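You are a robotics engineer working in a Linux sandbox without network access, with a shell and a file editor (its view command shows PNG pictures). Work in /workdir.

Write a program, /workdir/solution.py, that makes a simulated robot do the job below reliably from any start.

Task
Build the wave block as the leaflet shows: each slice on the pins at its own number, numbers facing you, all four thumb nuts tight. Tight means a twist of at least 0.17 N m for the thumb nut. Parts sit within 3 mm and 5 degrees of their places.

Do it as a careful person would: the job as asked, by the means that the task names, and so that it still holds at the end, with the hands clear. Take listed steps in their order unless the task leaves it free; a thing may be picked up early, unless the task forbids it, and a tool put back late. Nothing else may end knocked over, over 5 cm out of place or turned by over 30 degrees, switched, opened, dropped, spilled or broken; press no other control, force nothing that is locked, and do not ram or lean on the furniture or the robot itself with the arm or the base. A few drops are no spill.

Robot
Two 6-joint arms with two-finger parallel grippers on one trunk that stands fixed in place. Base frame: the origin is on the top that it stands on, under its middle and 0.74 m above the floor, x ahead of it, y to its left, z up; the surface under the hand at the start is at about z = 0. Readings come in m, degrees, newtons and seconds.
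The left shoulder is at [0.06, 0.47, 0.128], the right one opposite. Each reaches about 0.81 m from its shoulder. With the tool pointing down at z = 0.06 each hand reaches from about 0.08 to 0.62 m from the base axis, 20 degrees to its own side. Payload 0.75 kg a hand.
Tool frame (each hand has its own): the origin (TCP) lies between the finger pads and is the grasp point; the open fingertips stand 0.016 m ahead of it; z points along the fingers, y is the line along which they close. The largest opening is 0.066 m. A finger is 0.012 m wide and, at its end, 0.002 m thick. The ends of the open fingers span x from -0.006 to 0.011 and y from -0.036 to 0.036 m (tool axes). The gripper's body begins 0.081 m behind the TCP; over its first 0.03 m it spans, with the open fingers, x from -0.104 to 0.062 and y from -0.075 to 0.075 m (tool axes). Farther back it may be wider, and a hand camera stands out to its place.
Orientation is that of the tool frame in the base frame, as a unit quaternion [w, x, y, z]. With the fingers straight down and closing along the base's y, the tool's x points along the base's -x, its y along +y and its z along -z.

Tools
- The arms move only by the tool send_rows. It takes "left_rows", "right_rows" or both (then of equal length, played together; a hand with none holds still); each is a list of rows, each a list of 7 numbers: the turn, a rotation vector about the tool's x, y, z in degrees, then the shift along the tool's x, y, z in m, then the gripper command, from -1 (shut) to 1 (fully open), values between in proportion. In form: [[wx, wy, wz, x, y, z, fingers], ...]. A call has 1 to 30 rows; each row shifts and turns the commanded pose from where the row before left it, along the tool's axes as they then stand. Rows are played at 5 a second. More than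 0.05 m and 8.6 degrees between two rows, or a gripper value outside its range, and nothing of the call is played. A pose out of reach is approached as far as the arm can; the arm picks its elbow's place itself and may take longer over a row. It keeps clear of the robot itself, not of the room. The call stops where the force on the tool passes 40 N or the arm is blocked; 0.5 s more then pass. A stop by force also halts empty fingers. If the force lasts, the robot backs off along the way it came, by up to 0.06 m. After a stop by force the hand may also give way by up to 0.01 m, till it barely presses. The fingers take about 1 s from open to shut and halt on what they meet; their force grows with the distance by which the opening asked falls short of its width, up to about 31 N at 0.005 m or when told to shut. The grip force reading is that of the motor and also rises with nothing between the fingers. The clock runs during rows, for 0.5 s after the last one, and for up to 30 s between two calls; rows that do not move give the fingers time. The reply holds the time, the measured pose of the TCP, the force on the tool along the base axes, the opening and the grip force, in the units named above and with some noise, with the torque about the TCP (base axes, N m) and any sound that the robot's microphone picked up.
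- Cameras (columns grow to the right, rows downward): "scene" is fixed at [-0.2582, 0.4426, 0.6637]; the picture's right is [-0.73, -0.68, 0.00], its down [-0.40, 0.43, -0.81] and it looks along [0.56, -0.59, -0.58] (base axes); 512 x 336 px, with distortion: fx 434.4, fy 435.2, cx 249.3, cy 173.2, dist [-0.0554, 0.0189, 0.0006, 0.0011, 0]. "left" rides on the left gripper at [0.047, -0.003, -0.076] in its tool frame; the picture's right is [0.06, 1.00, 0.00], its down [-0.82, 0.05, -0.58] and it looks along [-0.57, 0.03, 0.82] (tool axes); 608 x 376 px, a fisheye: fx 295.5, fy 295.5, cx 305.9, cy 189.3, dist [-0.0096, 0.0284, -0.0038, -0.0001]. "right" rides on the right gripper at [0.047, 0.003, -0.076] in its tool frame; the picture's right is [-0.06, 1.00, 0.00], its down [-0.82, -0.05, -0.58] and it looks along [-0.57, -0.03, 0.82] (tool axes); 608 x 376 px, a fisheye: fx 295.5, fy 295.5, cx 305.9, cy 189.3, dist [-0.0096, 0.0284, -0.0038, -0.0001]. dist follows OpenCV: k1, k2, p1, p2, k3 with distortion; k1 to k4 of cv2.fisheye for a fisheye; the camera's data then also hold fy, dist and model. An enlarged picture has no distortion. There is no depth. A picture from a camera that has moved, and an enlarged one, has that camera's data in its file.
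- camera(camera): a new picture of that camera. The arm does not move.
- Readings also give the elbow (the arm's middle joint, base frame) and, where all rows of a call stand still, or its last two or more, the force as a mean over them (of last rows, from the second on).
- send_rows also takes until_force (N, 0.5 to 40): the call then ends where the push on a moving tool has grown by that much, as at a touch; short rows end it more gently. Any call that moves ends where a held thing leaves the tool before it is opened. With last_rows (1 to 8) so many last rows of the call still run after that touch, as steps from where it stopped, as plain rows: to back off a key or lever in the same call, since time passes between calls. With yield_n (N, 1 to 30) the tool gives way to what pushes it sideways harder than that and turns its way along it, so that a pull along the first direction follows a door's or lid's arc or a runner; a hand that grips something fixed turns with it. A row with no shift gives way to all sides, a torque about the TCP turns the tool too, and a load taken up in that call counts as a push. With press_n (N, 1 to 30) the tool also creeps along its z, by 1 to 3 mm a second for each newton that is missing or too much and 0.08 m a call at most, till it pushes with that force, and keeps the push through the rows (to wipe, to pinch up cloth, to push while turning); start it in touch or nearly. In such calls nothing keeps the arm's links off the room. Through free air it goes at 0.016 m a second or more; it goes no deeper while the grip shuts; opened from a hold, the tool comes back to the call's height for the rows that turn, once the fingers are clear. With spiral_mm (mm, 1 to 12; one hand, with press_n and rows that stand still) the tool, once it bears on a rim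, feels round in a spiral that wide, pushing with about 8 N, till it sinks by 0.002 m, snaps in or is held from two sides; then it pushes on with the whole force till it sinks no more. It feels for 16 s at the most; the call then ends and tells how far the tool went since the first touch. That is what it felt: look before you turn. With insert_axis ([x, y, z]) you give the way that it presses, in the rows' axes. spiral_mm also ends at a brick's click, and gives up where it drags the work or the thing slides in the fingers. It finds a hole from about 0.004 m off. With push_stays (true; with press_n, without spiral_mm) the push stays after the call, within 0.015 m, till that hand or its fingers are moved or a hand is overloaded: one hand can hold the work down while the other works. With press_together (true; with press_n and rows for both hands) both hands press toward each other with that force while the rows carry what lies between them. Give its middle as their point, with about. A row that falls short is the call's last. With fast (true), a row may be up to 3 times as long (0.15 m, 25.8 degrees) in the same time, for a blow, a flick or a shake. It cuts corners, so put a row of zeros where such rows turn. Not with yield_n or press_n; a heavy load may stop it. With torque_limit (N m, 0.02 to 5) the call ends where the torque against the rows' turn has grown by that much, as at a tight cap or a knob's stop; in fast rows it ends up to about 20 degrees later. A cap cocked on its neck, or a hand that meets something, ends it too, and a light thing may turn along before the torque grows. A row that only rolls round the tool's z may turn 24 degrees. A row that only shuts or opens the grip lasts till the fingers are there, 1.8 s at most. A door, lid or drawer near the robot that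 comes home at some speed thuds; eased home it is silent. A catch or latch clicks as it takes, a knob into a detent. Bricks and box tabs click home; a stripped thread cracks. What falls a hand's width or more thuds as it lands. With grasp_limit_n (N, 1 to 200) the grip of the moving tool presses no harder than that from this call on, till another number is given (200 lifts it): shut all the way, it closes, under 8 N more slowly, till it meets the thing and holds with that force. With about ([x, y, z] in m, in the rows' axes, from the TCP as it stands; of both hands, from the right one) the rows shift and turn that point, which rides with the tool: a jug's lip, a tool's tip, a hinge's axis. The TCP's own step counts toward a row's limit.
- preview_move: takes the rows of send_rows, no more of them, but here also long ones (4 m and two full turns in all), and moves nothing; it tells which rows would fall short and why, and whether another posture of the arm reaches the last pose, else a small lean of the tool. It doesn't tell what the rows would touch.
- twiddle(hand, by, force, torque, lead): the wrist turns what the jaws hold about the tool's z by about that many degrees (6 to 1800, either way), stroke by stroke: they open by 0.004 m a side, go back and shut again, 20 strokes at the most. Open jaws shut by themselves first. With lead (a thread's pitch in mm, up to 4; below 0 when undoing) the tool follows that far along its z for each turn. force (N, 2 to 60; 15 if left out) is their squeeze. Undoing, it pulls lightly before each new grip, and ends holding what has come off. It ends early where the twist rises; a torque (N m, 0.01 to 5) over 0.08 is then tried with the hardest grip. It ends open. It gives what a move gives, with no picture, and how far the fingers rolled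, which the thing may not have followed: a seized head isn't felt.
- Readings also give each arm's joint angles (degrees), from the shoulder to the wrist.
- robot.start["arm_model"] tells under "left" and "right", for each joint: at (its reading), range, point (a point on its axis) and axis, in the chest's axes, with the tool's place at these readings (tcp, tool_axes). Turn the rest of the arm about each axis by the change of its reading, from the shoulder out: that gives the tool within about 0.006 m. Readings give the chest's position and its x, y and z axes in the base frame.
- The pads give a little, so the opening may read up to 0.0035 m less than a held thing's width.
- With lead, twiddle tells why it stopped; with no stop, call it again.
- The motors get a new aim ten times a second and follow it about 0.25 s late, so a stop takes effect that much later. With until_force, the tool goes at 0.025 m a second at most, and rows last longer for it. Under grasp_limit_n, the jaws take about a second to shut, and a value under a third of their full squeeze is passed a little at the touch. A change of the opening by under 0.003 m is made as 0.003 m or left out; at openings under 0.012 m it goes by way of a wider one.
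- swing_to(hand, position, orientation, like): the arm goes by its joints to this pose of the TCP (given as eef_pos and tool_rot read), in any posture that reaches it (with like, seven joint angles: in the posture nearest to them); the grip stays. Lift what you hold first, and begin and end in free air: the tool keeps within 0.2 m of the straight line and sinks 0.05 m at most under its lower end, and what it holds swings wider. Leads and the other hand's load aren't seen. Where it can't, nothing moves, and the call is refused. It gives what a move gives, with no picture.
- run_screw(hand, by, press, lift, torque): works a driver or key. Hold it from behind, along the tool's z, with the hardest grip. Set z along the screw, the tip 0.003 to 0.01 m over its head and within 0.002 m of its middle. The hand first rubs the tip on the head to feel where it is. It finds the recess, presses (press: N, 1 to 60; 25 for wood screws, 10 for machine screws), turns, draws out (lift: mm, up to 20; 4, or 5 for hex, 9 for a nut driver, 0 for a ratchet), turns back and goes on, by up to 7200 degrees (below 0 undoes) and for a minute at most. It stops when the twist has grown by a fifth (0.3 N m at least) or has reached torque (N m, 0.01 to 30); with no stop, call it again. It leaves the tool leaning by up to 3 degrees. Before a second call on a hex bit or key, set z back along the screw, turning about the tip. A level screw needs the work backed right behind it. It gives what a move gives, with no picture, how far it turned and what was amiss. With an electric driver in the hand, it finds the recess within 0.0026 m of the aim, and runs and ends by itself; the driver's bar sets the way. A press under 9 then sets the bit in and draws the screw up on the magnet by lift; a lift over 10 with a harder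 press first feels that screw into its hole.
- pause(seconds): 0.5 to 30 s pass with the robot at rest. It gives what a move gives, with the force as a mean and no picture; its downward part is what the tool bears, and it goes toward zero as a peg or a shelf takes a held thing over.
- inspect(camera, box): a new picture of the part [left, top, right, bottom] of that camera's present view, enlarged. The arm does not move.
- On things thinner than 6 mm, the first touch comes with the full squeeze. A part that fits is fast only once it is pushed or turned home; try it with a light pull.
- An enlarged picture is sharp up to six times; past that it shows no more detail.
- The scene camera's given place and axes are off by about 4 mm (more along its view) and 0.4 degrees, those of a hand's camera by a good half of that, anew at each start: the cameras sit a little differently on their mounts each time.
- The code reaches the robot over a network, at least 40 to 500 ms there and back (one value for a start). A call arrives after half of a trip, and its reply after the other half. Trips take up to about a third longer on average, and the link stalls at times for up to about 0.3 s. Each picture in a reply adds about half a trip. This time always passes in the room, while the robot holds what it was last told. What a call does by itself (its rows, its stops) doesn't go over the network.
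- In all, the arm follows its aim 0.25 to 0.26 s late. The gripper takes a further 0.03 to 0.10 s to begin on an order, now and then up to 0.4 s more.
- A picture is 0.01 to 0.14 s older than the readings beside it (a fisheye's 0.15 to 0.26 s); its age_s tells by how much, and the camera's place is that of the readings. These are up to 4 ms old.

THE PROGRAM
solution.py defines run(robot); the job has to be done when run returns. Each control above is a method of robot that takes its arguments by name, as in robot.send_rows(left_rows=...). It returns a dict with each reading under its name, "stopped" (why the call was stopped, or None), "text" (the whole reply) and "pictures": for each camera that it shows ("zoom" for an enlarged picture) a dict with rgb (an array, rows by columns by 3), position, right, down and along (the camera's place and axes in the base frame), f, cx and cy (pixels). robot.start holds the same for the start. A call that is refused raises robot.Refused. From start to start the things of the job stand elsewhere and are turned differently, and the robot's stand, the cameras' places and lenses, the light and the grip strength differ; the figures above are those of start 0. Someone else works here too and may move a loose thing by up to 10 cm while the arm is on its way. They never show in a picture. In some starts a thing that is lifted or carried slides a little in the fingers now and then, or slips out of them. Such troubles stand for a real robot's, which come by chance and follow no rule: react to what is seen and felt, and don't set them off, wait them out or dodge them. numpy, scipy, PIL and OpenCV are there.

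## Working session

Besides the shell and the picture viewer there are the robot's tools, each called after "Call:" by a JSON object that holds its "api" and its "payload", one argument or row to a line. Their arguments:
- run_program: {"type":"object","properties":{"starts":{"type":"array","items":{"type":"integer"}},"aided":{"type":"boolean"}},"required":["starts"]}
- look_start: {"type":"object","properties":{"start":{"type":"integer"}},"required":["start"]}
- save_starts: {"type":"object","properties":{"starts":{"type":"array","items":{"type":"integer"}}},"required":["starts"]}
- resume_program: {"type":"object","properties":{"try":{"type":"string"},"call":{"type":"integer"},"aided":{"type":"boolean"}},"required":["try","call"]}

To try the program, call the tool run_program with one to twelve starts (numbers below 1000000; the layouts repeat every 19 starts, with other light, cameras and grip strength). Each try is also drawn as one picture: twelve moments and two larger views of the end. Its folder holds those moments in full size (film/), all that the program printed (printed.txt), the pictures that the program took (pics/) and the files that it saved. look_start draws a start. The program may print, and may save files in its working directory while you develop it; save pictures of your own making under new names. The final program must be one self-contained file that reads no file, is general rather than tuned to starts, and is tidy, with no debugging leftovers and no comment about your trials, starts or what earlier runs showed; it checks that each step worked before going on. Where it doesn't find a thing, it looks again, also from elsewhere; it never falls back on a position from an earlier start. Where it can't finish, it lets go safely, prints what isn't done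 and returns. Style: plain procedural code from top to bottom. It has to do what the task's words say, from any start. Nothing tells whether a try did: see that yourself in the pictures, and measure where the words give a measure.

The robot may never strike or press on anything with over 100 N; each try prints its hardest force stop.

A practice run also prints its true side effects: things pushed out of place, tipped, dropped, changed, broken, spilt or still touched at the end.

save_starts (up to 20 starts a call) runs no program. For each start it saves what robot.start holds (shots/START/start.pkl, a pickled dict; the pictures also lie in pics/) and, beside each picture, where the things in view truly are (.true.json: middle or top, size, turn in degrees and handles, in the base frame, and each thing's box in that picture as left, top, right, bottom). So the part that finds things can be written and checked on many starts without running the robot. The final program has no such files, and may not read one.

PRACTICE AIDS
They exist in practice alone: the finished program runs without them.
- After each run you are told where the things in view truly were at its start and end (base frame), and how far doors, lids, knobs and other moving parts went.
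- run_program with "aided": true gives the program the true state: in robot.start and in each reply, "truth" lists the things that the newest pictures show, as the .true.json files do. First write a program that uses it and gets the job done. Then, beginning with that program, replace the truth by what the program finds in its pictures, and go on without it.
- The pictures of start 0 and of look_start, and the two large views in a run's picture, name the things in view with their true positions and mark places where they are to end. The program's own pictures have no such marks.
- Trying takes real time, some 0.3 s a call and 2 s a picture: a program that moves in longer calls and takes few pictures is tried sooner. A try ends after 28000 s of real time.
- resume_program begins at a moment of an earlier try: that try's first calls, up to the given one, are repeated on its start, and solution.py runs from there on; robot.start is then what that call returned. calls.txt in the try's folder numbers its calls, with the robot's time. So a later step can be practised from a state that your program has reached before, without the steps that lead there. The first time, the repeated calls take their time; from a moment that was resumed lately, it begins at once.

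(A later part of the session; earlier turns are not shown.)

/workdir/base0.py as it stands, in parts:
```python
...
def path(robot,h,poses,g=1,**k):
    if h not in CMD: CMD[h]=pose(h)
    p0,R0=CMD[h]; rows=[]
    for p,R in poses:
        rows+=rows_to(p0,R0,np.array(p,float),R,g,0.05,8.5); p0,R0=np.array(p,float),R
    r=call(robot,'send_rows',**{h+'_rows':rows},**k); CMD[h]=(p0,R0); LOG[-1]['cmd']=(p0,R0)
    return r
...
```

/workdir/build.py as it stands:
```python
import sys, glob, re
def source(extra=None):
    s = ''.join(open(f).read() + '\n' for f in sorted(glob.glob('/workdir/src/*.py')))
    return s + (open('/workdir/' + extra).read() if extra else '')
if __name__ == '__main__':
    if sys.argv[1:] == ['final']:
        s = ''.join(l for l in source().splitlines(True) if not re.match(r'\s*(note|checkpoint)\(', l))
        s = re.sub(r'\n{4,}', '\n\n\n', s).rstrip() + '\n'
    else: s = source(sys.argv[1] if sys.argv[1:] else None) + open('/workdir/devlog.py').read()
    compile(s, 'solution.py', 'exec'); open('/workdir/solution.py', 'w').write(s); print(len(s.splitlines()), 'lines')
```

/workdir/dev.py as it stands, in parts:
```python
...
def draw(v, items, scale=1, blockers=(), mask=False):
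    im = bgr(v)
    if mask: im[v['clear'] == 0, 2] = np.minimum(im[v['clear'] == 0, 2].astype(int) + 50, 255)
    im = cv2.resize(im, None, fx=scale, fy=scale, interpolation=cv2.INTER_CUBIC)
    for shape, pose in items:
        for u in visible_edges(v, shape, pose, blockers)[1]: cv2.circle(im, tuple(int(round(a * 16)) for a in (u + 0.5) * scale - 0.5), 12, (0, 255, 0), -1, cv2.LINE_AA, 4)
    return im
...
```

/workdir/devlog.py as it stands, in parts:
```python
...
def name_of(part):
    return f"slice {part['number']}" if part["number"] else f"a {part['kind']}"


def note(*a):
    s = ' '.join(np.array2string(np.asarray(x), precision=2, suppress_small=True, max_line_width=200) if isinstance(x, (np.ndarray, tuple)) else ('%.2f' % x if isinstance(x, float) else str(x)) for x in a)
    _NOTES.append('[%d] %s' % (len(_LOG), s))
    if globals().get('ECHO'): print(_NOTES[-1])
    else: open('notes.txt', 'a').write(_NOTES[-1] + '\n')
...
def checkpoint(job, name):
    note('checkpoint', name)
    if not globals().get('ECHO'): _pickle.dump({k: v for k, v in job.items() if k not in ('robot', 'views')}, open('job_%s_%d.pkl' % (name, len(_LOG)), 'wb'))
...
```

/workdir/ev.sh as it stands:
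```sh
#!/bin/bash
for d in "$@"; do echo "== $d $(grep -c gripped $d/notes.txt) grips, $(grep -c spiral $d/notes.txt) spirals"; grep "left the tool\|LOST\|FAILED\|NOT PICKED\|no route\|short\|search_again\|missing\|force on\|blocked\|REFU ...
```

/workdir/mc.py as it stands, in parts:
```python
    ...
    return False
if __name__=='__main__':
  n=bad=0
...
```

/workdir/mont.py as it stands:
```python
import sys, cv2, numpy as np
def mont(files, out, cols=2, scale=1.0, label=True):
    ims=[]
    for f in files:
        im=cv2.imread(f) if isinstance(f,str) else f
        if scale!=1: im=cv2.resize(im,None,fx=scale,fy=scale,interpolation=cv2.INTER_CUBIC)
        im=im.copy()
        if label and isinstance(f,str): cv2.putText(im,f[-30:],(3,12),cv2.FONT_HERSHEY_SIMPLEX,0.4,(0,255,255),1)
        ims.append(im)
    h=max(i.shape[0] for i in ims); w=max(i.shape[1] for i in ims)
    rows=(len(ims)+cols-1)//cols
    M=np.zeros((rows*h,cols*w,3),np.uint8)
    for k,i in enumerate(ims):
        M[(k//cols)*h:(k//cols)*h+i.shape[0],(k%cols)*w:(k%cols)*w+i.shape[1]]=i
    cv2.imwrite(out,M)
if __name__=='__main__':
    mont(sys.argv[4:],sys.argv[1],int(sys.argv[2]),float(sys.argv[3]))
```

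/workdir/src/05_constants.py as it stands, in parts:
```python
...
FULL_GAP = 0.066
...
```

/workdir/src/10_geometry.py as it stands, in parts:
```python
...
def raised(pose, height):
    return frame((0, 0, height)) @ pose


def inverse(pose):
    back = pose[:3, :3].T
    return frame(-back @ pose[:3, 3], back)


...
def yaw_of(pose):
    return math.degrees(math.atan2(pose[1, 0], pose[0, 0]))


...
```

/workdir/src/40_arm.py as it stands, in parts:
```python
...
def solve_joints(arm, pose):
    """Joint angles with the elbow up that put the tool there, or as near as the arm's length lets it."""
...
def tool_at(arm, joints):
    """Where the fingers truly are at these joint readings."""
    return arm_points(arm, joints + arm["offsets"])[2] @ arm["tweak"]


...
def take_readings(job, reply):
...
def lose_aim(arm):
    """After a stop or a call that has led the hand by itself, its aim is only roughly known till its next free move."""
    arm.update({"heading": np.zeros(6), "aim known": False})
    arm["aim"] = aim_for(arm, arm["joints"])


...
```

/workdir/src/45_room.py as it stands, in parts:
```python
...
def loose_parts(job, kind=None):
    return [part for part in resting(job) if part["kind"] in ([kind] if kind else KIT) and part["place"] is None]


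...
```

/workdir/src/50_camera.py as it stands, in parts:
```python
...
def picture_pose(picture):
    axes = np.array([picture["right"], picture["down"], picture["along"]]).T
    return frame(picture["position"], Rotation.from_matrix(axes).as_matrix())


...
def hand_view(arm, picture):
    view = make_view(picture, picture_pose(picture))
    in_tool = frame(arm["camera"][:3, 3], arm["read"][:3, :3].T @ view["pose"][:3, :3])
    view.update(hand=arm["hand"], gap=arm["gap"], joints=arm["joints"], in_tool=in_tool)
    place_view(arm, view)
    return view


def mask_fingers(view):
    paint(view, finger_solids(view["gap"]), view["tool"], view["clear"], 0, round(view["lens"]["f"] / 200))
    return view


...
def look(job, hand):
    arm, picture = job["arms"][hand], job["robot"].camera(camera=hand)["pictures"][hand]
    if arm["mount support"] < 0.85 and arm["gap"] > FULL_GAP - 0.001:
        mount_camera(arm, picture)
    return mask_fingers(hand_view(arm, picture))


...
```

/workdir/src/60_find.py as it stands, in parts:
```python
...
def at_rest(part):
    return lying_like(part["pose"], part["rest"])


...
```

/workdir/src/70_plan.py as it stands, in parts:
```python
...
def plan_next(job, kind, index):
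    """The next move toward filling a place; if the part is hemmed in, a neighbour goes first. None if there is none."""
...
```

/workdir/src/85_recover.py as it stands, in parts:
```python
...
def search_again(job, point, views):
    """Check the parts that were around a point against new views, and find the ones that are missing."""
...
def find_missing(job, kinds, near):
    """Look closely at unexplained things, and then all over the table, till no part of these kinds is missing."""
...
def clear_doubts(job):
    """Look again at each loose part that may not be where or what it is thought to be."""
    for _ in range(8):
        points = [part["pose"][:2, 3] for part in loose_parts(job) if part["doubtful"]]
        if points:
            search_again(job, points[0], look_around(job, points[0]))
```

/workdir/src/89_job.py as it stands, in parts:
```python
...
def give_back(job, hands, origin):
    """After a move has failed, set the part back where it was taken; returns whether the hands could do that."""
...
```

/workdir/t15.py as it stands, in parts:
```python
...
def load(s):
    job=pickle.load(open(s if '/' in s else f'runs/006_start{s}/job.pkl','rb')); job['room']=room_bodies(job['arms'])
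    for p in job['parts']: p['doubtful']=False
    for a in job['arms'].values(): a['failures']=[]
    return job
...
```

Call:
{"api": "run_program", "payload": {
  "starts": [249]
}}

```text
start 249: the program ran to its end; ended at 1590 s after 971 calls; force stops 0; side effects: none; picture: runs/043_start249/film.png
truly, at the start (base frame, m): contour slice middle [0.327, -0.443, 0.036], turned -124.0 degrees; contour slice middle [0.262, 0.236, 0.039], turned -89.0 degrees; contour slice middle [0.466, -0.471, 0.039], turned -95.0 degrees; contour slice middle [0.507, 0.151, 0.038], turned -104.0 degrees; contour slice middle [0.446, -0.35, 0.035], turned -87.0 degrees; contour slice middle [0.227, 0.096, 0.031], turned -108.0 degrees; contour slice middle [0.381, 0.259, 0.028], turned -88.0 degrees; contour slice middle [0.429, -0.428, 0.029], turned -99.0 degrees; contour slice middle [0.254, 0.165, 0.033], turned -120.0 degrees; contour slice middle [0.25, -0.368, 0.038], turned -85.0 degrees; contour slice middle [0.464, 0.104, 0.043], turned -84.0 degrees; contour slice middle [0.35, -0.348, 0.046], turned -104.0 degrees; spacer block middle [0.471, 0.001, 0.008], turned 3.0 degrees; clamp bar middle [0.368, -0.129, 0.008], turned -89.0 degrees; spacer block middle [0.474, -0.258, 0.008], turned 0.0 degrees; clamp bar middle [0.415, -0.133, 0.008], turned -85.0 degrees
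truly, at the end (base frame, m): contour slice middle [0.275, -0.04, 0.05], turned -90.0 degrees; contour slice middle [0.275, -0.059, 0.053], turned -90.0 degrees; contour slice middle [0.275, -0.078, 0.053], turned -90.0 degrees; contour slice middle [0.275, -0.097, 0.052], turned -90.0 degrees; contour slice middle [0.275, -0.116, 0.049], turned -90.0 degrees; contour slice middle [0.275, -0.135, 0.045], turned -90.0 degrees; contour slice middle [0.275, -0.154, 0.042], turned -90.0 degrees; contour slice middle [0.275, -0.173, 0.043], turned -90.0 degrees; contour slice middle [0.275, -0.192, 0.047], turned -90.0 degrees; contour slice middle [0.275, -0.211, 0.052], turned -90.0 degrees; contour slice middle [0.275, -0.23, 0.057], turned -90.0 degrees; contour slice middle [0.275, -0.249, 0.06], turned -90.0 degrees; spacer block middle [0.275, 0.005, 0.021], turned 90.0 degrees; clamp bar middle [0.245, -0.145, 0.036], turned -90.0 degrees; spacer block middle [0.276, -0.295, 0.021], turned 90.0 degrees; clamp bar middle [0.306, -0.144, 0.036], turned -90.0 degrees
The wave block is built and its four nuts are tight.
calls 971 real 1297 cpu 53
```

```bash
cd /workdir && ls runs/043_start249/*.pkl | tr '\n' ' '; N=14 W=150 ./ev.sh runs/043_start249; grep -n "a bar" runs/043_start249/notes.txt | cut -c1-200 | head -40; cat dev.py; cat x17.py
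```

```text
runs/043_start249/job_bar0_441.pkl runs/043_start249/job_bar1_468.pkl runs/043_start249/job_nut0_549.pkl runs/043_start249/job_nut1_704.pkl runs/043_start249/job_nut2_776.pkl runs/043_start249/job_nut3_910.pkl runs/043_start249/job_slice0_75.pkl runs/043_start249/job_slice10_355.pkl runs/043_start249/job_slice11_373.pkl runs/043_start249/job_slice1_107.pkl runs/043_start249/job_slice2_129.pkl runs/043_start249/job_slice3_164.pkl runs/043_start249/job_slice4_184.pkl runs/043_start249/job_slice5_203.pkl runs/043_start249/job_slice6_245.pkl runs/043_start249/job_slice7_265.pkl runs/043_start249/job_slice8_299.pkl runs/043_start249/job_slice9_319.pkl runs/043_start249/job_spacer0_392.pkl runs/043_start249/job_spacer1_411.pkl runs/043_start249/job_survey_56.pkl runs/043_start249/job_threaded_497.pkl runs/043_start249/job_threaded_590.pkl runs/043_start249/job_threaded_726.pkl runs/043_start249/job_threaded_795.pkl runs/043_start249/job_tightened_549.pkl runs/043_start249/job_tightened_704.pkl runs/043_start249/job_tightened_776.pkl runs/043_start249/job_tightened_910.pkl runs/043_start249/job_tightened_929.pkl runs/043_start249/job_tightened_942.pkl runs/043_start249/job_tightened_957.pkl runs/043_start249/job_tightened_969.pkl runs/043_start249/log.pkl == runs/043_start249 30 grips, 1 spirals
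[56] found {'slice': 12, 'spacer': 2, 'bar': 2, 'nut': 4} [9, 9]
[56] missing {'slice': 0, 'spacer': 0, 'bar': 0, 'nut': 0} [[ 0.26  0.36]
[206] NOT PICKED slice 7 False
380:[411] plan a bar [ 0.37 -0.13] cost 7.28 seat [ 0.25 -0.14] [('left', 0, 0, 14), ('right', -12, 0, 14)]
381:[414]   refit a bar [-0.33 -5.31 -1.2 ] -0.06 0.78 142 166
382:[414]   refit a bar [-0.96 -4.73 -1.42] -0.07 0.80 127 127
383:[416]   refit a bar [ 0.58  7.21 -1.  ] -0.04 0.88 149 166
384:[416]   refit a bar [ 0.84  6.35 -0.88] -0.12 0.90 126 126
386:[419]   refit a bar [-0.14 -1.06 -0.19] 0.01 0.60 78 80
388:[422]   refit a bar [-0.2  -0.3  -0.54] 0.02 0.83 125 125
393:[426] gripped a bar left 13.70 14.00 [-0.68  0.15 -1.66  0.02 -0.15 -0.03]
394:[426] gripped a bar right 13.90 14.00 [-0.43 -0.6  -0.1   0.01  0.05  0.32]
407:[440]   seated a bar [ 0.23 -0.13  0.07  0.23 -1.31  0.05] 0.75 115
409:[441]   seated a bar [-0.03 -0.17  0.79 -0.31  0.45 -0.06] 0.71 116
411:[441] plan a bar [ 0.42 -0.13] cost 5.77 seat [ 0.31 -0.14] [('left', -12, 0, 14), ('right', 0, 0, 14)]
412:[444]   refit a bar [-0.62 -2.45 -0.9 ] 0.09 0.91 126 127
413:[446]   refit a bar [-0.09  1.62 -0.39] -0.11 0.93 115 121
415:[449]   refit a bar [-0.26 -0.02 -0.76] 0.01 0.88 125 125
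417:[452]   refit a bar [-0.08  0.07 -0.72] -0.01 0.90 80 80
420:[454] gripped a bar left 13.90 14.00 [-0.85  0.63 -0.94 -0.17 -0.07  0.03]
421:[454] gripped a bar right 13.70 14.00 [-0.39 -0.08 -0.39 -0.01 -0.21  0.29]
433:[467]   seated a bar [ 0.23 -0.27 -0.56 -0.14  0.3   0.01] 0.73 116
435:[468]   seated a bar [ 0.58 -0.4  -0.41  0.43 -0.15 -0.06] 0.62 116
# exec this: loads src + replay robot
import sys, glob, pickle, json, time, build
from mont import mont
for _f in sorted(glob.glob('/workdir/src/*.py')): exec(compile(open(_f).read(), _f, 'exec'))
if 'run' not in globals(): run = None
ECHO = True
exec(open('/workdir/devlog.py').read())
np.set_printoptions(precision=2, suppress=True, linewidth=200)
class End(BaseException): pass
class Replay:
    class Refused(Exception): pass
    def __init__(s, d, upto=None):
        L = pickle.load(open(d + '/log.pkl', 'rb')); s.log = L['log'][:upto]; s.start = L['start']; s.i = 0; s.d = d
        files = sorted(glob.glob(d + '/pics/*.png'), key=lambda f: int(f.split('/')[-1].split('_')[0]))
        for c, p in s.start['pictures'].items():
            g = [f for f in files if f.endswith('_%s.png' % c)]
            if g: p['rgb'] = cv2.imread(g[0])[..., ::-1]
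        files = [f for f in files if '/000_' not in f]; n = sum(len(e['reply']['pictures']) for e in L['log'] if 'reply' in e); files = files[len(files) - n:]; k = 0
        for e in L['log']:
            if 'reply' in e and e['reply']['pictures']: e['file'] = files[k]; k += 1
    def get(s, i):
        e = s.log[i]; r = dict(e['reply']); r['pictures'] = {c: dict(p, rgb=cv2.imread(e['file'])[..., ::-1]) for c, p in r['pictures'].items()}; return r
    def __getattr__(s, name):
        def f(**k):
            if s.i >= len(s.log): raise End('end of log')
            e = s.log[s.i]
            if e['call'] != name: raise End('diverged at %d: %s vs logged %s' % (s.i, name, e['call']))
            s.i += 1; _LOG.append(0)
            if 'refused' in e: raise s.Refused(e['refused'])
            return s.get(s.i - 1)
        return f
def bgr(v): return np.ascontiguousarray(v['image'].clip(0, 255).astype(np.uint8)[..., ::-1])
def draw(v, items, scale=1, blockers=(), mask=False):
    im = bgr(v)
    if mask: im[v['clear'] == 0, 2] = np.minimum(im[v['clear'] == 0, 2].astype(int) + 50, 255)
    im = cv2.resize(im, None, fx=scale, fy=scale, interpolation=cv2.INTER_CUBIC)
    for shape, pose in items:
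        for u in visible_edges(v, shape, pose, blockers)[1]: cv2.circle(im, tuple(int(round(a * 16)) for a in (u + 0.5) * scale - 0.5), 12, (0, 255, 0), -1, cv2.LINE_AA, 4)
    return im
def truth_of(s):
    """true slice poses by number, spacers, bars for layout s"""
    out={}
    for f in glob.glob(f'/workdir/shots/{s%19}/pics/*.true.json'):
        for t in json.load(open(f))['things']: out[(t['name'],*t['centre'])]=t
    return list(out.values())
def true_slices(s):
    T=[t for t in json.load(open(glob.glob(f'/workdir/shots/{s%19}/pics/*scene*.true.json')[0]))['things'] if t['name']=='contour slice']
    return {i+1:upright(*t['centre'][:2],0,t['yaw']) for i,t in enumerate(T)} if len(T)==12 else None

def state_at(d, pkl, upto):
    """job from a checkpoint with the readings of call `upto` (1-based) and that call's view"""
    R=Replay(d); job=pickle.load(open(pkl,'rb')); job['robot']=R; job['views']=[]
    for i in range(upto-1,-1,-1):
        if 't' in R.log[i].get('reply',{}) and 'left_eef_pos' in R.log[i]['reply']: take_readings(job,R.log[i]['reply']); break
    e=R.log[upto-1]; h=e['args'].get('camera')
    return job,(mask_fingers(hand_view(job['arms'][h],list(R.get(upto-1)['pictures'].values())[0])) if h else None)
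def resume_job(robot):
    import glob, pickle
    best=None
    for f in open('/workdir/resume_from.txt').read().split():
        j=pickle.load(open('/workdir/'+f,'rb'))
        e=sum(np.abs(j['arms'][h]['read'][:3,3]-robot.start[h+'_eef_pos']).sum() for h in HANDS)
        if best is None or e<best[0]: best=e,f
    print(best)
    job=load_job(robot,'/workdir/'+best[1])
    for a in job['arms'].values(): lose_aim(a)
    for p in job['parts']: p.setdefault('bound for', None)
    return job
def run(robot):
    job=resume_job(robot)
    for kind, index in [(kind, index) for kind, count in KIT.items() for index in range(count)]:
        if kind == 'nut': break
        if len(placed_parts(job, kind)) > index: continue
        if not install(job, kind, index): note('GAVE UP'); break
    clear_hands(job); print(left_undone(job))
_is_seated=is_seated; _lower_onto=lower_onto; _DONE=set()
def is_seated(job, view, part, place, slack=0.0035):
    r=_is_seated(job, view, part, place, slack)
    key=name_of(part)
    if key in ('slice 10','a spacer','a bar') and key not in _DONE:
        _DONE.add(key); note('INJECT denied', key, r); return False
    return r
def lower_onto(job, hands, place):
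    part=job['arms'][hands[0]]['held']; key=name_of(part)
    if key in ('slice 11','slice 12') and key not in _DONE:
        _DONE.add(key); note('INJECT aslant', key)
        # turn the goal so that one hole meets its pin and the other does not
        bad = place @ frame((0,0.0305,0)) @ frame(rotation=turn('z', 4 if key=='slice 11' else -4)) @ frame((0,-0.0305,0))
        meet_pins(job, hands, bad); return True
    return _lower_onto(job, hands, place)
def find_missing(job, kinds, near):
    if any(lacking(job['parts'], k) for k in kinds): note('WOULD SEARCH'); raise RuntimeError('missing')
```

```bash
cd /workdir && cat > x18.py <<'EOF'
def run(robot):
    import pickle
    job=pickle.load(open('/workdir/runs/043_start249/job_spacer1_411.pkl','rb')); job['robot']=robot; job['views']=[]
    plan=plan_next(job,'bar',0); part=plan['part']; hands=list(plan['grasps']); origin=at_rest(part)
    for h,g in plan['grasps'].items():
        job['arms'][h].update(held=part, grasp=g, hold=inverse(g['pose']), grip=-1.0)
    take_readings(job, robot.start)
    for a in job['arms'].values(): lose_aim(a)
    note('start', robot.start.get('stopped'), [(a['gap'], a['pose'][:3,3].round(3).tolist(), a['force']) for a in job['arms'].values()])
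    part['bound for']=inverse(job['plate'])@plan['goal']
    robot.camera(camera='scene'); look(job,'left'); look(job,'right')
    checkpoint(job,'lost')
    if not give_back(job, hands, origin):
        part["pose"] = raised(part["pose"], min(0.0, origin[2, 3] + 0.03 - part["pose"][2, 3]))
        part["doubtful"] = part["misread"] = True
        clear_doubts(job)
        find_missing(job, [part["kind"]], part["pose"][:2, 3])
    checkpoint(job,'after')
    note([(name_of(p), p['pose'][:3,3].round(4).tolist(), yaw_of(p['pose'])) for p in loose_parts(job,'bar')])
    note(plan_next(job,'bar',0) is None)
EOF
python3 build.py x18.py
```

```text
2623 lines
```

Call:
{"api": "resume_program", "payload": {
  "try": "042_start249",
  "call": 429
}}

```text
start 249: the program ran to its end; ended at 725 s after 17 calls; force stops 0; side effects: none; picture: runs/044_start249/film.png
truly, at the start (base frame, m): contour slice middle [0.327, -0.443, 0.036], turned -124.0 degrees; contour slice middle [0.262, 0.236, 0.039], turned -89.0 degrees; contour slice middle [0.466, -0.471, 0.039], turned -95.0 degrees; contour slice middle [0.507, 0.151, 0.038], turned -104.0 degrees; contour slice middle [0.446, -0.35, 0.035], turned -87.0 degrees; contour slice middle [0.227, 0.096, 0.031], turned -108.0 degrees; contour slice middle [0.381, 0.259, 0.028], turned -88.0 degrees; contour slice middle [0.429, -0.428, 0.029], turned -99.0 degrees; contour slice middle [0.254, 0.165, 0.033], turned -120.0 degrees; contour slice middle [0.25, -0.368, 0.038], turned -85.0 degrees; contour slice middle [0.464, 0.104, 0.043], turned -84.0 degrees; contour slice middle [0.35, -0.348, 0.046], turned -104.0 degrees; spacer block middle [0.471, 0.001, 0.008], turned 3.0 degrees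; clamp bar middle [0.368, -0.129, 0.008], turned -89.0 degrees; spacer block middle [0.474, -0.258, 0.008], turned 0.0 degrees; clamp bar middle [0.415, -0.133, 0.008], turned -85.0 degrees
truly, at the end (base frame, m): contour slice middle [0.275, -0.041, 0.05], turned -90.0 degrees; contour slice middle [0.275, -0.059, 0.053], turned -90.0 degrees; contour slice middle [0.275, -0.078, 0.053], turned -90.0 degrees; contour slice middle [0.275, -0.097, 0.052], turned -90.0 degrees; contour slice middle [0.275, -0.116, 0.049], turned -90.0 degrees; contour slice middle [0.275, -0.135, 0.045], turned -90.0 degrees; contour slice middle [0.275, -0.154, 0.042], turned -90.0 degrees; contour slice middle [0.275, -0.173, 0.043], turned -90.0 degrees; contour slice middle [0.275, -0.192, 0.047], turned -90.0 degrees; contour slice middle [0.275, -0.211, 0.052], turned -91.0 degrees; contour slice middle [0.275, -0.23, 0.057], turned -90.0 degrees; contour slice middle [0.275, -0.249, 0.06], turned -90.0 degrees; spacer block middle [0.274, 0.005, 0.022], turned 90.0 degrees; clamp bar middle [0.189, -0.15, 0.007], turned -89.0 degrees; spacer block middle [0.276, -0.294, 0.022], turned 90.0 degrees; clamp bar middle [0.415, -0.133, 0.008], turned -85.0 degrees
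calls 17 real 54 cpu 31
```

```bash
cd /workdir && cut -c1-260 runs/044_start249/notes.txt; cat runs/044_start249/printed.txt; ls runs/044_start249/pics; cd runs/044_start249/pics; python3 ../../../mont.py ../../../v.png 3 0.75 $(ls *.png | grep -v '^000' | head -9)
```

```text
[0] plan a bar [ 0.37 -0.13] cost 7.28 seat [ 0.25 -0.14] [('left', 0, 0, 14), ('right', -12, 0, 14)]
[0] start stopped in row 17 (left hand): the held thing left the tool; the commanded pose is now the measured one [(0.0, [0.243, 0.005, 0.121], array([-1.4,  1.3, -0.6])), (0.0139, [0.239, -0.297, 0.123], array([-1.9, -0.7, -0.2]))]
[3] checkpoint lost
[3] FAILED a bar [(0.0, [0.243, 0.005, 0.121]), (0.0139, [0.239, -0.297, 0.123])]
[3] checkpoint failed
[6] lay down [-6.81 -6.81 -0.   -0.   -0.   -0.   -0.   -0.   -0.   -0.   -0.   -0.   -0.   -0.   -0.   -0.   -0.   -0.   -0.    0.    0.    0.    0.    0.    0.    0.    0.  ]
[7] LOST 0
[17]   below a bar 0.55 [-9.65  2.1  18.94  2.   -2.21 -0.36]
[17]   again a bar 0.00 0 [  0.   0. -30.]
[17] search_again [ 0.24 -0.15] False 4 [('a bar', 0, [0.19, -0.139], 0.79)]
[17] checkpoint again
[17] missing {'bar': 0} [[ 0.26  0.37]
 [ 0.26  0.43]
 [ 0.67 -0.59]
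 [ 0.67  0.42]]
[17] checkpoint after
[17] [('a bar', [0.4168, -0.1333, -0.0005], 4.501982451373358), ('a bar', [0.1905, -0.1387, -0.0003], 0.5879562805213834)]
[17] plan a bar [ 0.19 -0.14] cost 17.86 table [ 0.12 -0.12] [('right', 12, 0, 14)]
[17] False
calls 17 real 54 cpu 31
477_scene.json
477_scene.png
478_left.json
478_left.png
479_right.json
479_right.png
483_scene.json
483_scene.png
487_right.json
487_right.png
489_right.json
489_right.png
491_right.json
491_right.png
493_right.json
493_right.png
```

View /workdir/v.png

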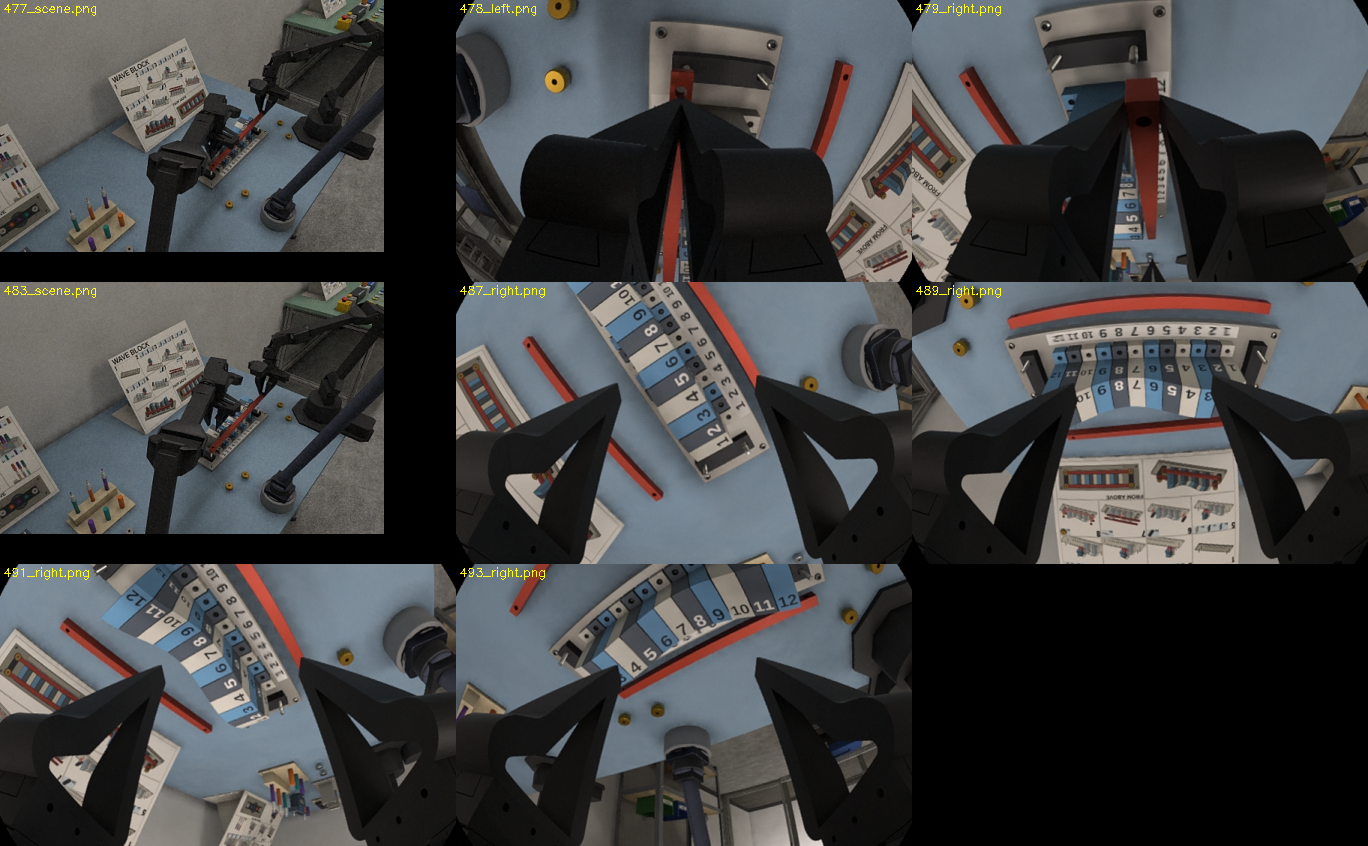

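```bash
cd /workdir && for f in runs/0[23]*_start*/notes.txt runs/04[013]*_start*/notes.txt; do grep -H -E "FAILED a bar|lay down" $f | cut -c1-210; done; echo; ls runs/0[23]*_start*/notes.txt runs/04[013]*_start*/notes.txt | wc -l; for k in "FAILED slice" "FAILED a spacer" "FAILED a bar" "FAILED a nut" "LOST"; do echo "$k: $(cat runs/03[5-9]*_start*/notes.txt runs/04[013]*_start*/notes.txt | grep -c "$k")"; done; ls runs/03[5-9]*_start*/notes.txt runs/04[013]*_start*/notes.txt | wc -l
```

```text
runs/026_start182/notes.txt:[505] FAILED a bar [(0.0, [0.352, -0.037, 0.096]), (0.0136, [0.372, -0.336, 0.094])]
runs/030_start195/notes.txt:[458] FAILED a bar [(0.0136, [0.124, 0.107, 0.115]), (0.0, [0.133, -0.194, 0.116])]
runs/030_start195/notes.txt:[488] FAILED a bar [(0.0139, [0.138, 0.104, 0.089]), (0.0, [0.146, -0.195, 0.093])]
runs/030_start197/notes.txt:[421] FAILED a bar [(0.0, [0.326, -0.023, 0.136]), (0.0137, [0.337, -0.326, 0.135])]
runs/030_start197/notes.txt:[449] FAILED a bar [(0.0, [0.389, -0.006, 0.089]), (0.0137, [0.389, -0.31, 0.083])]
runs/031_start197/notes.txt:[0] FAILED a bar [(0.0, [0.326, -0.023, 0.136]), (0.0137, [0.337, -0.326, 0.135])]
runs/031_start197/notes.txt:[3] lay down [-1.97  1.67  5.71  9.76 13.8  17.84 20.  ]
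runs/031_start197/notes.txt:[37] FAILED a bar [(0.0, [0.165, 0.112, 0.089]), (0.0137, [0.166, -0.184, 0.086])]
runs/031_start197/notes.txt:[40] lay down [20. 20. 20. 20. 20.]
runs/039_start213/notes.txt:[220] FAILED a bar [(0.0, [0.403, -0.002, 0.105]), (0.0, [0.398, -0.302, 0.103])]
runs/040_start225/notes.txt:[470] FAILED a bar [(0.0, [0.307, 0.0, 0.077]), (0.0137, [0.304, -0.297, 0.069])]
runs/040_start225/notes.txt:[473] lay down [-6.81 -6.81 -6.81 -6.81 -6.81 -3.74 -0.41  4.13  8.68 13.22 17.76 20.   20.   20.   20.   20.   20.   20.   20.   20.   20.   20.   20.  ]
runs/040_start228/notes.txt:[496] FAILED a bar [(0.0, [0.282, -0.026, 0.134]), (0.0138, [0.305, -0.329, 0.129])]
runs/040_start228/notes.txt:[499] lay down [ 6.54  9.57 12.6  15.63]

124
FAILED slice: 1
FAILED a spacer: 0
FAILED a bar: 3
FAILED a nut: 2
LOST: 2
29
```

```bash
cd /workdir && ls -d runs/* | sed 's/_start.*//' | sort | uniq -c | tr '\n' ' '; echo; for f in runs/*/notes.txt; do grep -H -E "FAILED" $f | cut -c6-150; done
```

```text
      1 runs/002       3 runs/003       3 runs/004       1 runs/005       8 runs/006       1 runs/007       1 runs/008       1 runs/009       8 runs/010       1 runs/011       1 runs/012       1 runs/013       1 runs/014       1 runs/015       1 runs/016       1 runs/017       1 runs/018      12 runs/019       4 runs/020      12 runs/021      12 runs/022       1 runs/023      12 runs/024       1 runs/025      12 runs/026       1 runs/027       1 runs/028      12 runs/029      12 runs/030       1 runs/031       1 runs/032      12 runs/033       1 runs/034       1 runs/035       1 runs/036       1 runs/037       1 runs/038       1 runs/039      12 runs/040      12 runs/041      12 runs/042       1 runs/043       1 runs/044 
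010_start18/notes.txt:[81] FAILED while holding [(0.0429, array([0.308949  , 0.23437   , 0.04391799])), (0.0499, array([ 0.31920115, -0.46997652,
010_start2/notes.txt:[84] FAILED while holding [(0.0428, array([ 0.27288678, -0.06088507,  0.1274096 ])), (0.0498, array([ 0.31747084, -0.4700840
010_start4/notes.txt:[415] FAILED while holding [(0.0139, array([0.46308739, 0.07385716, 0.02117497])), (0.0139, array([ 0.45695573, -0.22158447,
010_start9/notes.txt:[87] FAILED while holding [(0.0429, array([ 0.27428156, -0.06009279,  0.12815859])), (0.0499, array([ 0.31693741, -0.4722518
015_start0/notes.txt:[52] FAILED a nut [(0.0074, [0.204, 0.014, 0.074])]
015_start0/notes.txt:[103] FAILED a nut [(0.0213, [0.199, -0.0, 0.081])]
018_start0/notes.txt:[299] FAILED a nut [(0.0, [0.175, -0.29, 0.154])]
019_start108/notes.txt:[87] FAILED slice 2 [(0.0428, [0.271, -0.065, 0.129])]
019_start108/notes.txt:[546] FAILED a bar [(0.0133, [0.309, 0.006, 0.074]), (0.0054, [0.3, -0.3, 0.068])]
019_start108/notes.txt:[818] FAILED a nut [(0.0214, [0.306, -0.004, 0.085])]
019_start108/notes.txt:[866] FAILED a nut [(0.0214, [0.308, 0.0, 0.086])]
019_start108/notes.txt:[919] FAILED a nut [(0.0214, [0.306, 0.001, 0.086])]
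019_start108/notes.txt:[971] FAILED a nut [(0.0211, [0.31, 0.003, 0.085])]
019_start108/notes.txt:[1025] FAILED a nut [(0.0214, [0.307, -0.0, 0.085])]
019_start108/notes.txt:[1080] FAILED a nut [(0.0214, [0.302, -0.002, 0.086])]
019_start108/notes.txt:[1136] FAILED a nut [(0.0214, [0.304, -0.001, 0.085])]
019_start108/notes.txt:[1188] FAILED a nut [(0.0214, [0.305, 0.002, 0.086])]
019_start108/notes.txt:[1240] FAILED a nut [(0.0214, [0.297, 0.002, 0.085])]
019_start108/notes.txt:[1292] FAILED a nut [(0.0214, [0.303, -0.0, 0.085])]
019_start108/notes.txt:[1345] FAILED a nut [(0.0214, [0.302, -0.002, 0.085])]
019_start108/notes.txt:[1401] FAILED a nut [(0.0214, [0.305, 0.004, 0.086])]
019_start109/notes.txt:[522] FAILED a bar [(0.0, [0.376, -0.024, 0.148])]
019_start111/notes.txt:[466] FAILED a bar [(0.0139, [0.234, 0.008, 0.087]), (0.0139, [0.237, -0.297, 0.086])]
019_start111/notes.txt:[996] FAILED a nut [(0.0221, [0.165, -0.012, 0.057])]
019_start111/notes.txt:[1012] FAILED a nut [(0.0226, [0.175, -0.033, 0.055])]
019_start97/notes.txt:[392] FAILED a spacer [(0.0, [0.471, 0.033, 0.164])]
019_start97/notes.txt:[441] FAILED a bar [(0.0137, [0.353, 0.018, 0.086]), (0.0, [0.36, -0.284, 0.092])]
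019_start97/notes.txt:[476] FAILED a bar [(0.0137, [0.24, 0.001, 0.083]), (0.0137, [0.236, -0.301, 0.085])]
019_start97/notes.txt:[678] FAILED a nut [(0.0, [0.148, -0.357, 0.14])]
021_start105/notes.txt:[86] FAILED slice 2 [(0.0429, [0.269, -0.062, 0.113])]
021_start123/notes.txt:[542] FAILED a nut [(0.0, [0.244, -0.483, 0.132])]
022_start114/notes.txt:[381] FAILED slice 11 [(0.0432, [0.225, -0.224, 0.119])]
022_start123/notes.txt:[592] FAILED a nut [(0.0, [0.202, -0.34, 0.059])]
022_start123/notes.txt:[843] FAILED a nut [(0.0, [0.153, -0.021, 0.081])]
022_start136/notes.txt:[887] FAILED a nut [(0.0, [0.147, 0.013, 0.06])]
022_start137/notes.txt:[516] FAILED a nut [(0.0, [0.172, 0.01, 0.057])]
022_start142/notes.txt:[365] FAILED a spacer [(0.0, [0.456, -0.088, 0.068])]
026_start179/notes.txt:[550] FAILED a nut [(0.0213, [0.241, 0.001, 0.074])]
026_start179/notes.txt:[790] FAILED a nut [(0.0211, [0.238, 0.006, 0.083])]
026_start179/notes.txt:[854] FAILED a nut [(0.0213, [0.241, 0.004, 0.083])]
026_start179/notes.txt:[939] FAILED a nut [(0.0211, [0.232, 0.01, 0.083])]
026_start179/notes.txt:[1055] FAILED a nut [(0.0213, [0.248, 0.002, 0.085])]
026_start182/notes.txt:[333] FAILED slice 11 [(0.0429, [0.27, -0.28, 0.073])]
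026_start182/notes.txt:[505] FAILED a bar [(0.0, [0.352, -0.037, 0.096]), (0.0136, [0.372, -0.336, 0.094])]
030_start195/notes.txt:[356] FAILED a spacer [(0.0, [0.346, -0.079, 0.124])]
030_start195/notes.txt:[458] FAILED a bar [(0.0136, [0.124, 0.107, 0.115]), (0.0, [0.133, -0.194, 0.116])]
030_start195/notes.txt:[488] FAILED a bar [(0.0139, [0.138, 0.104, 0.089]), (0.0, [0.146, -0.195, 0.093])]
030_start196/notes.txt:[476] FAILED a nut [(0.0191, [0.226, 0.043, 0.071])]
030_start197/notes.txt:[421] FAILED a bar [(0.0, [0.326, -0.023, 0.136]), (0.0137, [0.337, -0.326, 0.135])]
030_start197/notes.txt:[449] FAILED a bar [(0.0, [0.389, -0.006, 0.089]), (0.0137, [0.389, -0.31, 0.083])]
030_start199/notes.txt:[256] FAILED slice 8 [(0.043, [0.59, -0.431, 0.221])]
030_start199/notes.txt:[533] FAILED a nut [(0.0, [0.184, 0.01, 0.071])]
031_start197/notes.txt:[0] FAILED a bar [(0.0, [0.326, -0.023, 0.136]), (0.0137, [0.337, -0.326, 0.135])]
031_start197/notes.txt:[37] FAILED a bar [(0.0, [0.165, 0.112, 0.089]), (0.0137, [0.166, -0.184, 0.086])]
032_start199/notes.txt:[0] FAILED a nut [(0.0, [0.184, 0.01, 0.071])]
033_start212/notes.txt:[577] FAILED a nut [(0.0, [0.292, -0.489, 0.109])]
033_start214/notes.txt:[201] FAILED slice 6 [(0.0, [0.122, 0.119, 0.08])]
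033_start214/notes.txt:[436] FAILED a spacer [(0.0, [0.183, 0.067, 0.071])]
033_start217/notes.txt:[394] FAILED a spacer [(0.0, [0.321, -0.297, 0.127])]
039_start213/notes.txt:[220] FAILED a bar [(0.0, [0.403, -0.002, 0.105]), (0.0, [0.398, -0.302, 0.103])]
040_start218/notes.txt:[602] FAILED a nut [(0.0211, [0.314, -0.298, 0.083])]
040_start219/notes.txt:[89] FAILED slice 2 [(0.0432, [0.265, -0.071, 0.126])]
040_start223/notes.txt:[725] FAILED a nut [(0.0214, [0.303, 0.002, 0.082])]
040_start225/notes.txt:[470] FAILED a bar [(0.0, [0.307, 0.0, 0.077]), (0.0137, [0.304, -0.297, 0.069])]
040_start228/notes.txt:[496] FAILED a bar [(0.0, [0.282, -0.026, 0.134]), (0.0138, [0.305, -0.329, 0.129])]
044_start249/notes.txt:[3] FAILED a bar [(0.0, [0.243, 0.005, 0.121]), (0.0139, [0.239, -0.297, 0.123])]
```

```bash
cd /workdir && cat src/50_camera.py
```

```text
# ---------------------------------------------------------------- the hands' cameras

def paint(view, solids, pose, mask, value, grow):
    for solid in solids:
        corners = solid["corners"]
        chords = corners[:, None, None] + (corners[:, None] - corners[:, None, None]) * np.linspace(0, 0.5, 3)[:, None]
        points = carry(inverse(view["pose"]) @ pose, chords.reshape(-1, 3))
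        points = points[unit(points)[:, 2] > 0.2]
        if len(points) < 3:
            continue
        hull = cv2.convexHull(np.round(lens_pixels(view["lens"], points)).astype(np.int32))
        cv2.fillConvexPoly(mask, hull, value)
        if grow:
            cv2.polylines(mask, [hull], True, value, 2 * grow + 1)


def picture_pose(picture):
    axes = np.array([picture["right"], picture["down"], picture["along"]]).T
    return frame(picture["position"], Rotation.from_matrix(axes).as_matrix())


def place_view(arm, view):
    """Set the view's pose in the room from the readings at which it was taken."""
    view["tool"] = tool_at(arm, view["joints"])
    view["pose"] = view["tool"] @ arm["mount"] @ view["in_tool"]


def hand_view(arm, picture):
    view = make_view(picture, picture_pose(picture))
    in_tool = frame(arm["camera"][:3, 3], arm["read"][:3, :3].T @ view["pose"][:3, :3])
    view.update(hand=arm["hand"], gap=arm["gap"], joints=arm["joints"], in_tool=in_tool)
    place_view(arm, view)
    return view


def mask_fingers(view):
    paint(view, finger_solids(view["gap"]), view["tool"], view["clear"], 0, round(view["lens"]["f"] / 200))
    return view


def mount_camera(arm, picture):
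    """Find how the camera sits on the hand from the fingers in its picture, unless another has shown them better."""
    view, shape = make_view(picture, arm["camera"]), finger_shape(arm["gap"])
    for steps in np.ndindex(4, 4, 4):
        start = frame(0.004 * np.array(steps) - 0.006)
        fit = fit_pose([view], shape, np.eye(4), spread(1.7, 0.25), reaches=(8, 5, 3, 2, 1.5), start=start)
        if fit["support"] > arm["mount support"]:
            arm["mount"], arm["mount support"] = inverse(fit["pose"]), fit["support"]
    note('mount', arm['hand'], arm['mount support'], step_of(arm['mount'])/spread(1,1))


def look(job, hand):
    arm, picture = job["arms"][hand], job["robot"].camera(camera=hand)["pictures"][hand]
    if arm["mount support"] < 0.85 and arm["gap"] > FULL_GAP - 0.001:
        mount_camera(arm, picture)
    return mask_fingers(hand_view(arm, picture))


def camera_at(arm, tool):
    """A view without a picture, to tell what the camera would see with the tool at this pose."""
    return {"lens": arm["lens"], "pose": tool @ arm["mount"] @ arm["camera"]}


def viewpoint(target, yaw, lean, distance, ahead=13.0):
    """The tool pose from which the target is seen this many degrees ahead of the fingers' direction."""
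    axes = pointing(yaw, lean)
    sight = axes @ turn("y", -ahead)[:, 2]
    return frame(np.asarray(target) - distance * sight - axes @ CAMERA_PLACE, axes)


# ---------------------------------------------------------------- the plate, and the arms' errors

def level_grid(x0, x1, y0, y1, z, cell):
    xs, ys = np.meshgrid(np.arange(x0, x1, cell), np.arange(y0, y1, cell), indexing="ij")
    return np.stack([xs, ys, np.full_like(xs, z)], -1)


def plate_guesses(view):
    """Poses at which two rows of dark dots in the view match the plate's pins."""
    cell = 0.002
    grid = level_grid(0.0, 0.6, -0.6, 0.4, PLATE_HEIGHT + PIN_HEIGHT / 2, cell)
    grey = view["image"].mean(2)
    around = cv2.morphologyEx(grey, cv2.MORPH_CLOSE, cv2.getStructuringElement(cv2.MORPH_ELLIPSE, (15, 15)))
    dark = np.clip(1 - grey / (around + 10) - 0.3, 0, None) * view["clear"]
    dark = cv2.GaussianBlur(sample(dark.astype(np.float32), pixels_of(view, grid)), (0, 0), 1.2)
    pins = np.array([(pin_x(n), y, 0) for n in range(1, 13) for y in (-ROW_HALF_SPACING, ROW_HALF_SPACING)])
    guesses = []
    for yaw in np.arange(-120, -59, 2.0):
        for scale in (0.95, 1.0, 1.05):
            pattern = np.zeros((141, 141), np.float32)
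            for shift, value in ((0, 1.0), (-0.5, -0.5), (0.5, -0.5)):
                cells = carry(upright(0, 0, 0, yaw), pins + [shift * PIN_PITCH, 0, 0])[:, :2] * scale / cell + 70
                np.add.at(pattern, tuple(np.round(cells).astype(int).T), value)
            score = cv2.filter2D(dark, -1, pattern, borderType=cv2.BORDER_CONSTANT)
            best = np.unravel_index(np.argmax(score), score.shape)
            guesses.append((score[best], upright(*grid[best][:2], 0, yaw)))
    best = max(guesses, key=lambda guess: guess[0])[1]
    return [best @ frame((shift * PIN_PITCH, 0, 0)) for shift in (0, -1, 1, -2, 2)]


def sight_plate(job, view):
    """Fit the plate in a view and keep the fit for the calibration; returns whether it was seen."""
    arm, shape = job["arms"][view["hand"]], job["shapes"]["plate"]
    fits = []
    if len(arm["sightings"]) >= 2:
        fits.append(fit_pose([view], shape, job["plate"], spread(6, 1.5), reaches=(7, 5, 3, 2, 1.5)))
    if len(arm["sightings"]) < 4 and not (fits and fits[0]["support"] > 0.6):
        fits += [fit_pose([view], shape, guess, spread(10, 4), reaches=(6, 5, 4, 3, 2, 1.5))
                 for guess in plate_guesses(view)]
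    fit = max(fits, key=lambda fit: fit["support"])
    if fit["support"] < 0.55 or fit["count"] < 150:
        return False
    doubt = np.linalg.inv(0.2 * fit["weight"] + np.eye(6)) + np.diag(spread(0.4, 0.1) ** 2)
    arm["sightings"].append({"joints": view["joints"], "plate": inverse(view["tool"] @ arm["mount"]) @ fit["pose"],
                             "scale": np.linalg.inv(np.linalg.cholesky(doubt))})
    if job["plate"] is None:
        job["plate"] = upright(*fit["pose"][:2, 3], 0, yaw_of(fit["pose"]))
    calibrate(job)
    return True


def calibrate(job):
    """Find the joints' offsets and the plate's place that agree best with all sightings."""
    arms = list(job["arms"].values())
    doubts = np.concatenate([[0.8, 1.5, 1.5, 3.0, 3.0, 3.0], spread(1.0, 0.25)])

    def misfits(values):
        job["plate"] = upright(values[-3] / 1000, values[-2] / 1000, 0, values[-1])
        errors = [values[:-3]]
        for arm, own in zip(arms, values[:-3].reshape(-1, 12) * doubts):
            arm["offsets"], arm["tweak"] = own[:6], pose_of(own[6:])
            for seen in arm["sightings"]:
                plate = tool_at(arm, seen["joints"]) @ arm["mount"] @ seen["plate"]
                errors.append(seen["scale"] @ step_of(inverse(plate) @ job["plate"]))
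        return np.concatenate(errors)

    start = [np.concatenate([arm["offsets"], step_of(arm["tweak"])]) / doubts for arm in arms]
    start = np.concatenate(start + [job["plate"][:2, 3] * 1000, [yaw_of(job["plate"])]])
    misfits(least_squares(misfits, start, loss="soft_l1", f_scale=2.0, ftol=1e-4, max_nfev=12).x)
    for arm in arms:
        arm["pose"] = tool_at(arm, arm["joints"])
```

```bash
cd /workdir && cat > t75.py <<'EOF'
exec(open('dev.py').read())
def view_from(job, path):
    hand='left' if 'left' in path else 'right'; arm=job['arms'][hand]
    p=json.load(open(path.replace('.png','.json'))); p['rgb']=cv2.imread(path)[...,::-1]
    arm['read']=picture_pose(p)@inverse(arm['camera']); arm['joints']=solve_joints(arm,arm['read']); arm['pose']=tool_at(arm,arm['joints']); arm['gap']=FULL_GAP
    return mask_fingers(hand_view(arm,p))
if __name__=='__main__':
    job=pickle.load(open('runs/044_start249/job_lost_3.pkl','rb')); job['views']=[]
    for a in job['arms'].values(): part=a['held']; a['held']=None
    part['pose']=raised(part['pose'],0.03-part['pose'][2,3]); part['doubtful']=part['misread']=True
    views=[view_from(job,'runs/042_start249/pics/%d_right.png'%n) for n in (482,484,486,489)]
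    t=time.time(); search_again(job, part['pose'][:2,3], views); print(time.time()-t)
    print([(name_of(p), p['pose'][:3,3].round(4).tolist(), yaw_of(p['pose']), p['doubtful']) for p in loose_parts(job,'bar')])
    mont([draw(v,[(p['shape'],p['pose']) for p in loose_parts(job,'bar')]) for v in views],'v.png',2)
    t=time.time(); plan=plan_next(job,'bar',0); print(time.time()-t)
EOF
cat runs/042_start249/pics/482_right.json; python3 t75.py
```

```text
{"position": [0.2475, -0.1427, 0.2859], "right": [0.5696, 0.8208, -0.042], "down": [0.7751, -0.5195, 0.3596], "along": [0.2734, -0.2373, -0.9322], "f": 295.5, "cx": 305.9, "cy": 189.3, "fy": 295.5, "dist": [-0.0096, 0.0284, -0.0038, -0.0001], "model": "fisheye", "age_s": 0.203}[0]   below a bar 0.68 [-5.66 -5.84  5.88 -0.46  3.97  0.04]
[0] checkpoint again
24.378801345825195
[('a bar', [0.2404, -0.1502, 0.0344], -0.230948604580306, False), ('a bar', [0.4168, -0.1333, -0.0005], 4.501982451373358, False)]
[0] plan a bar [ 0.24 -0.15] cost 8.01 seat [ 0.25 -0.14] [('left', 0, 0, 14), ('right', 0, 0, 14)]
0.13469862937927246
```

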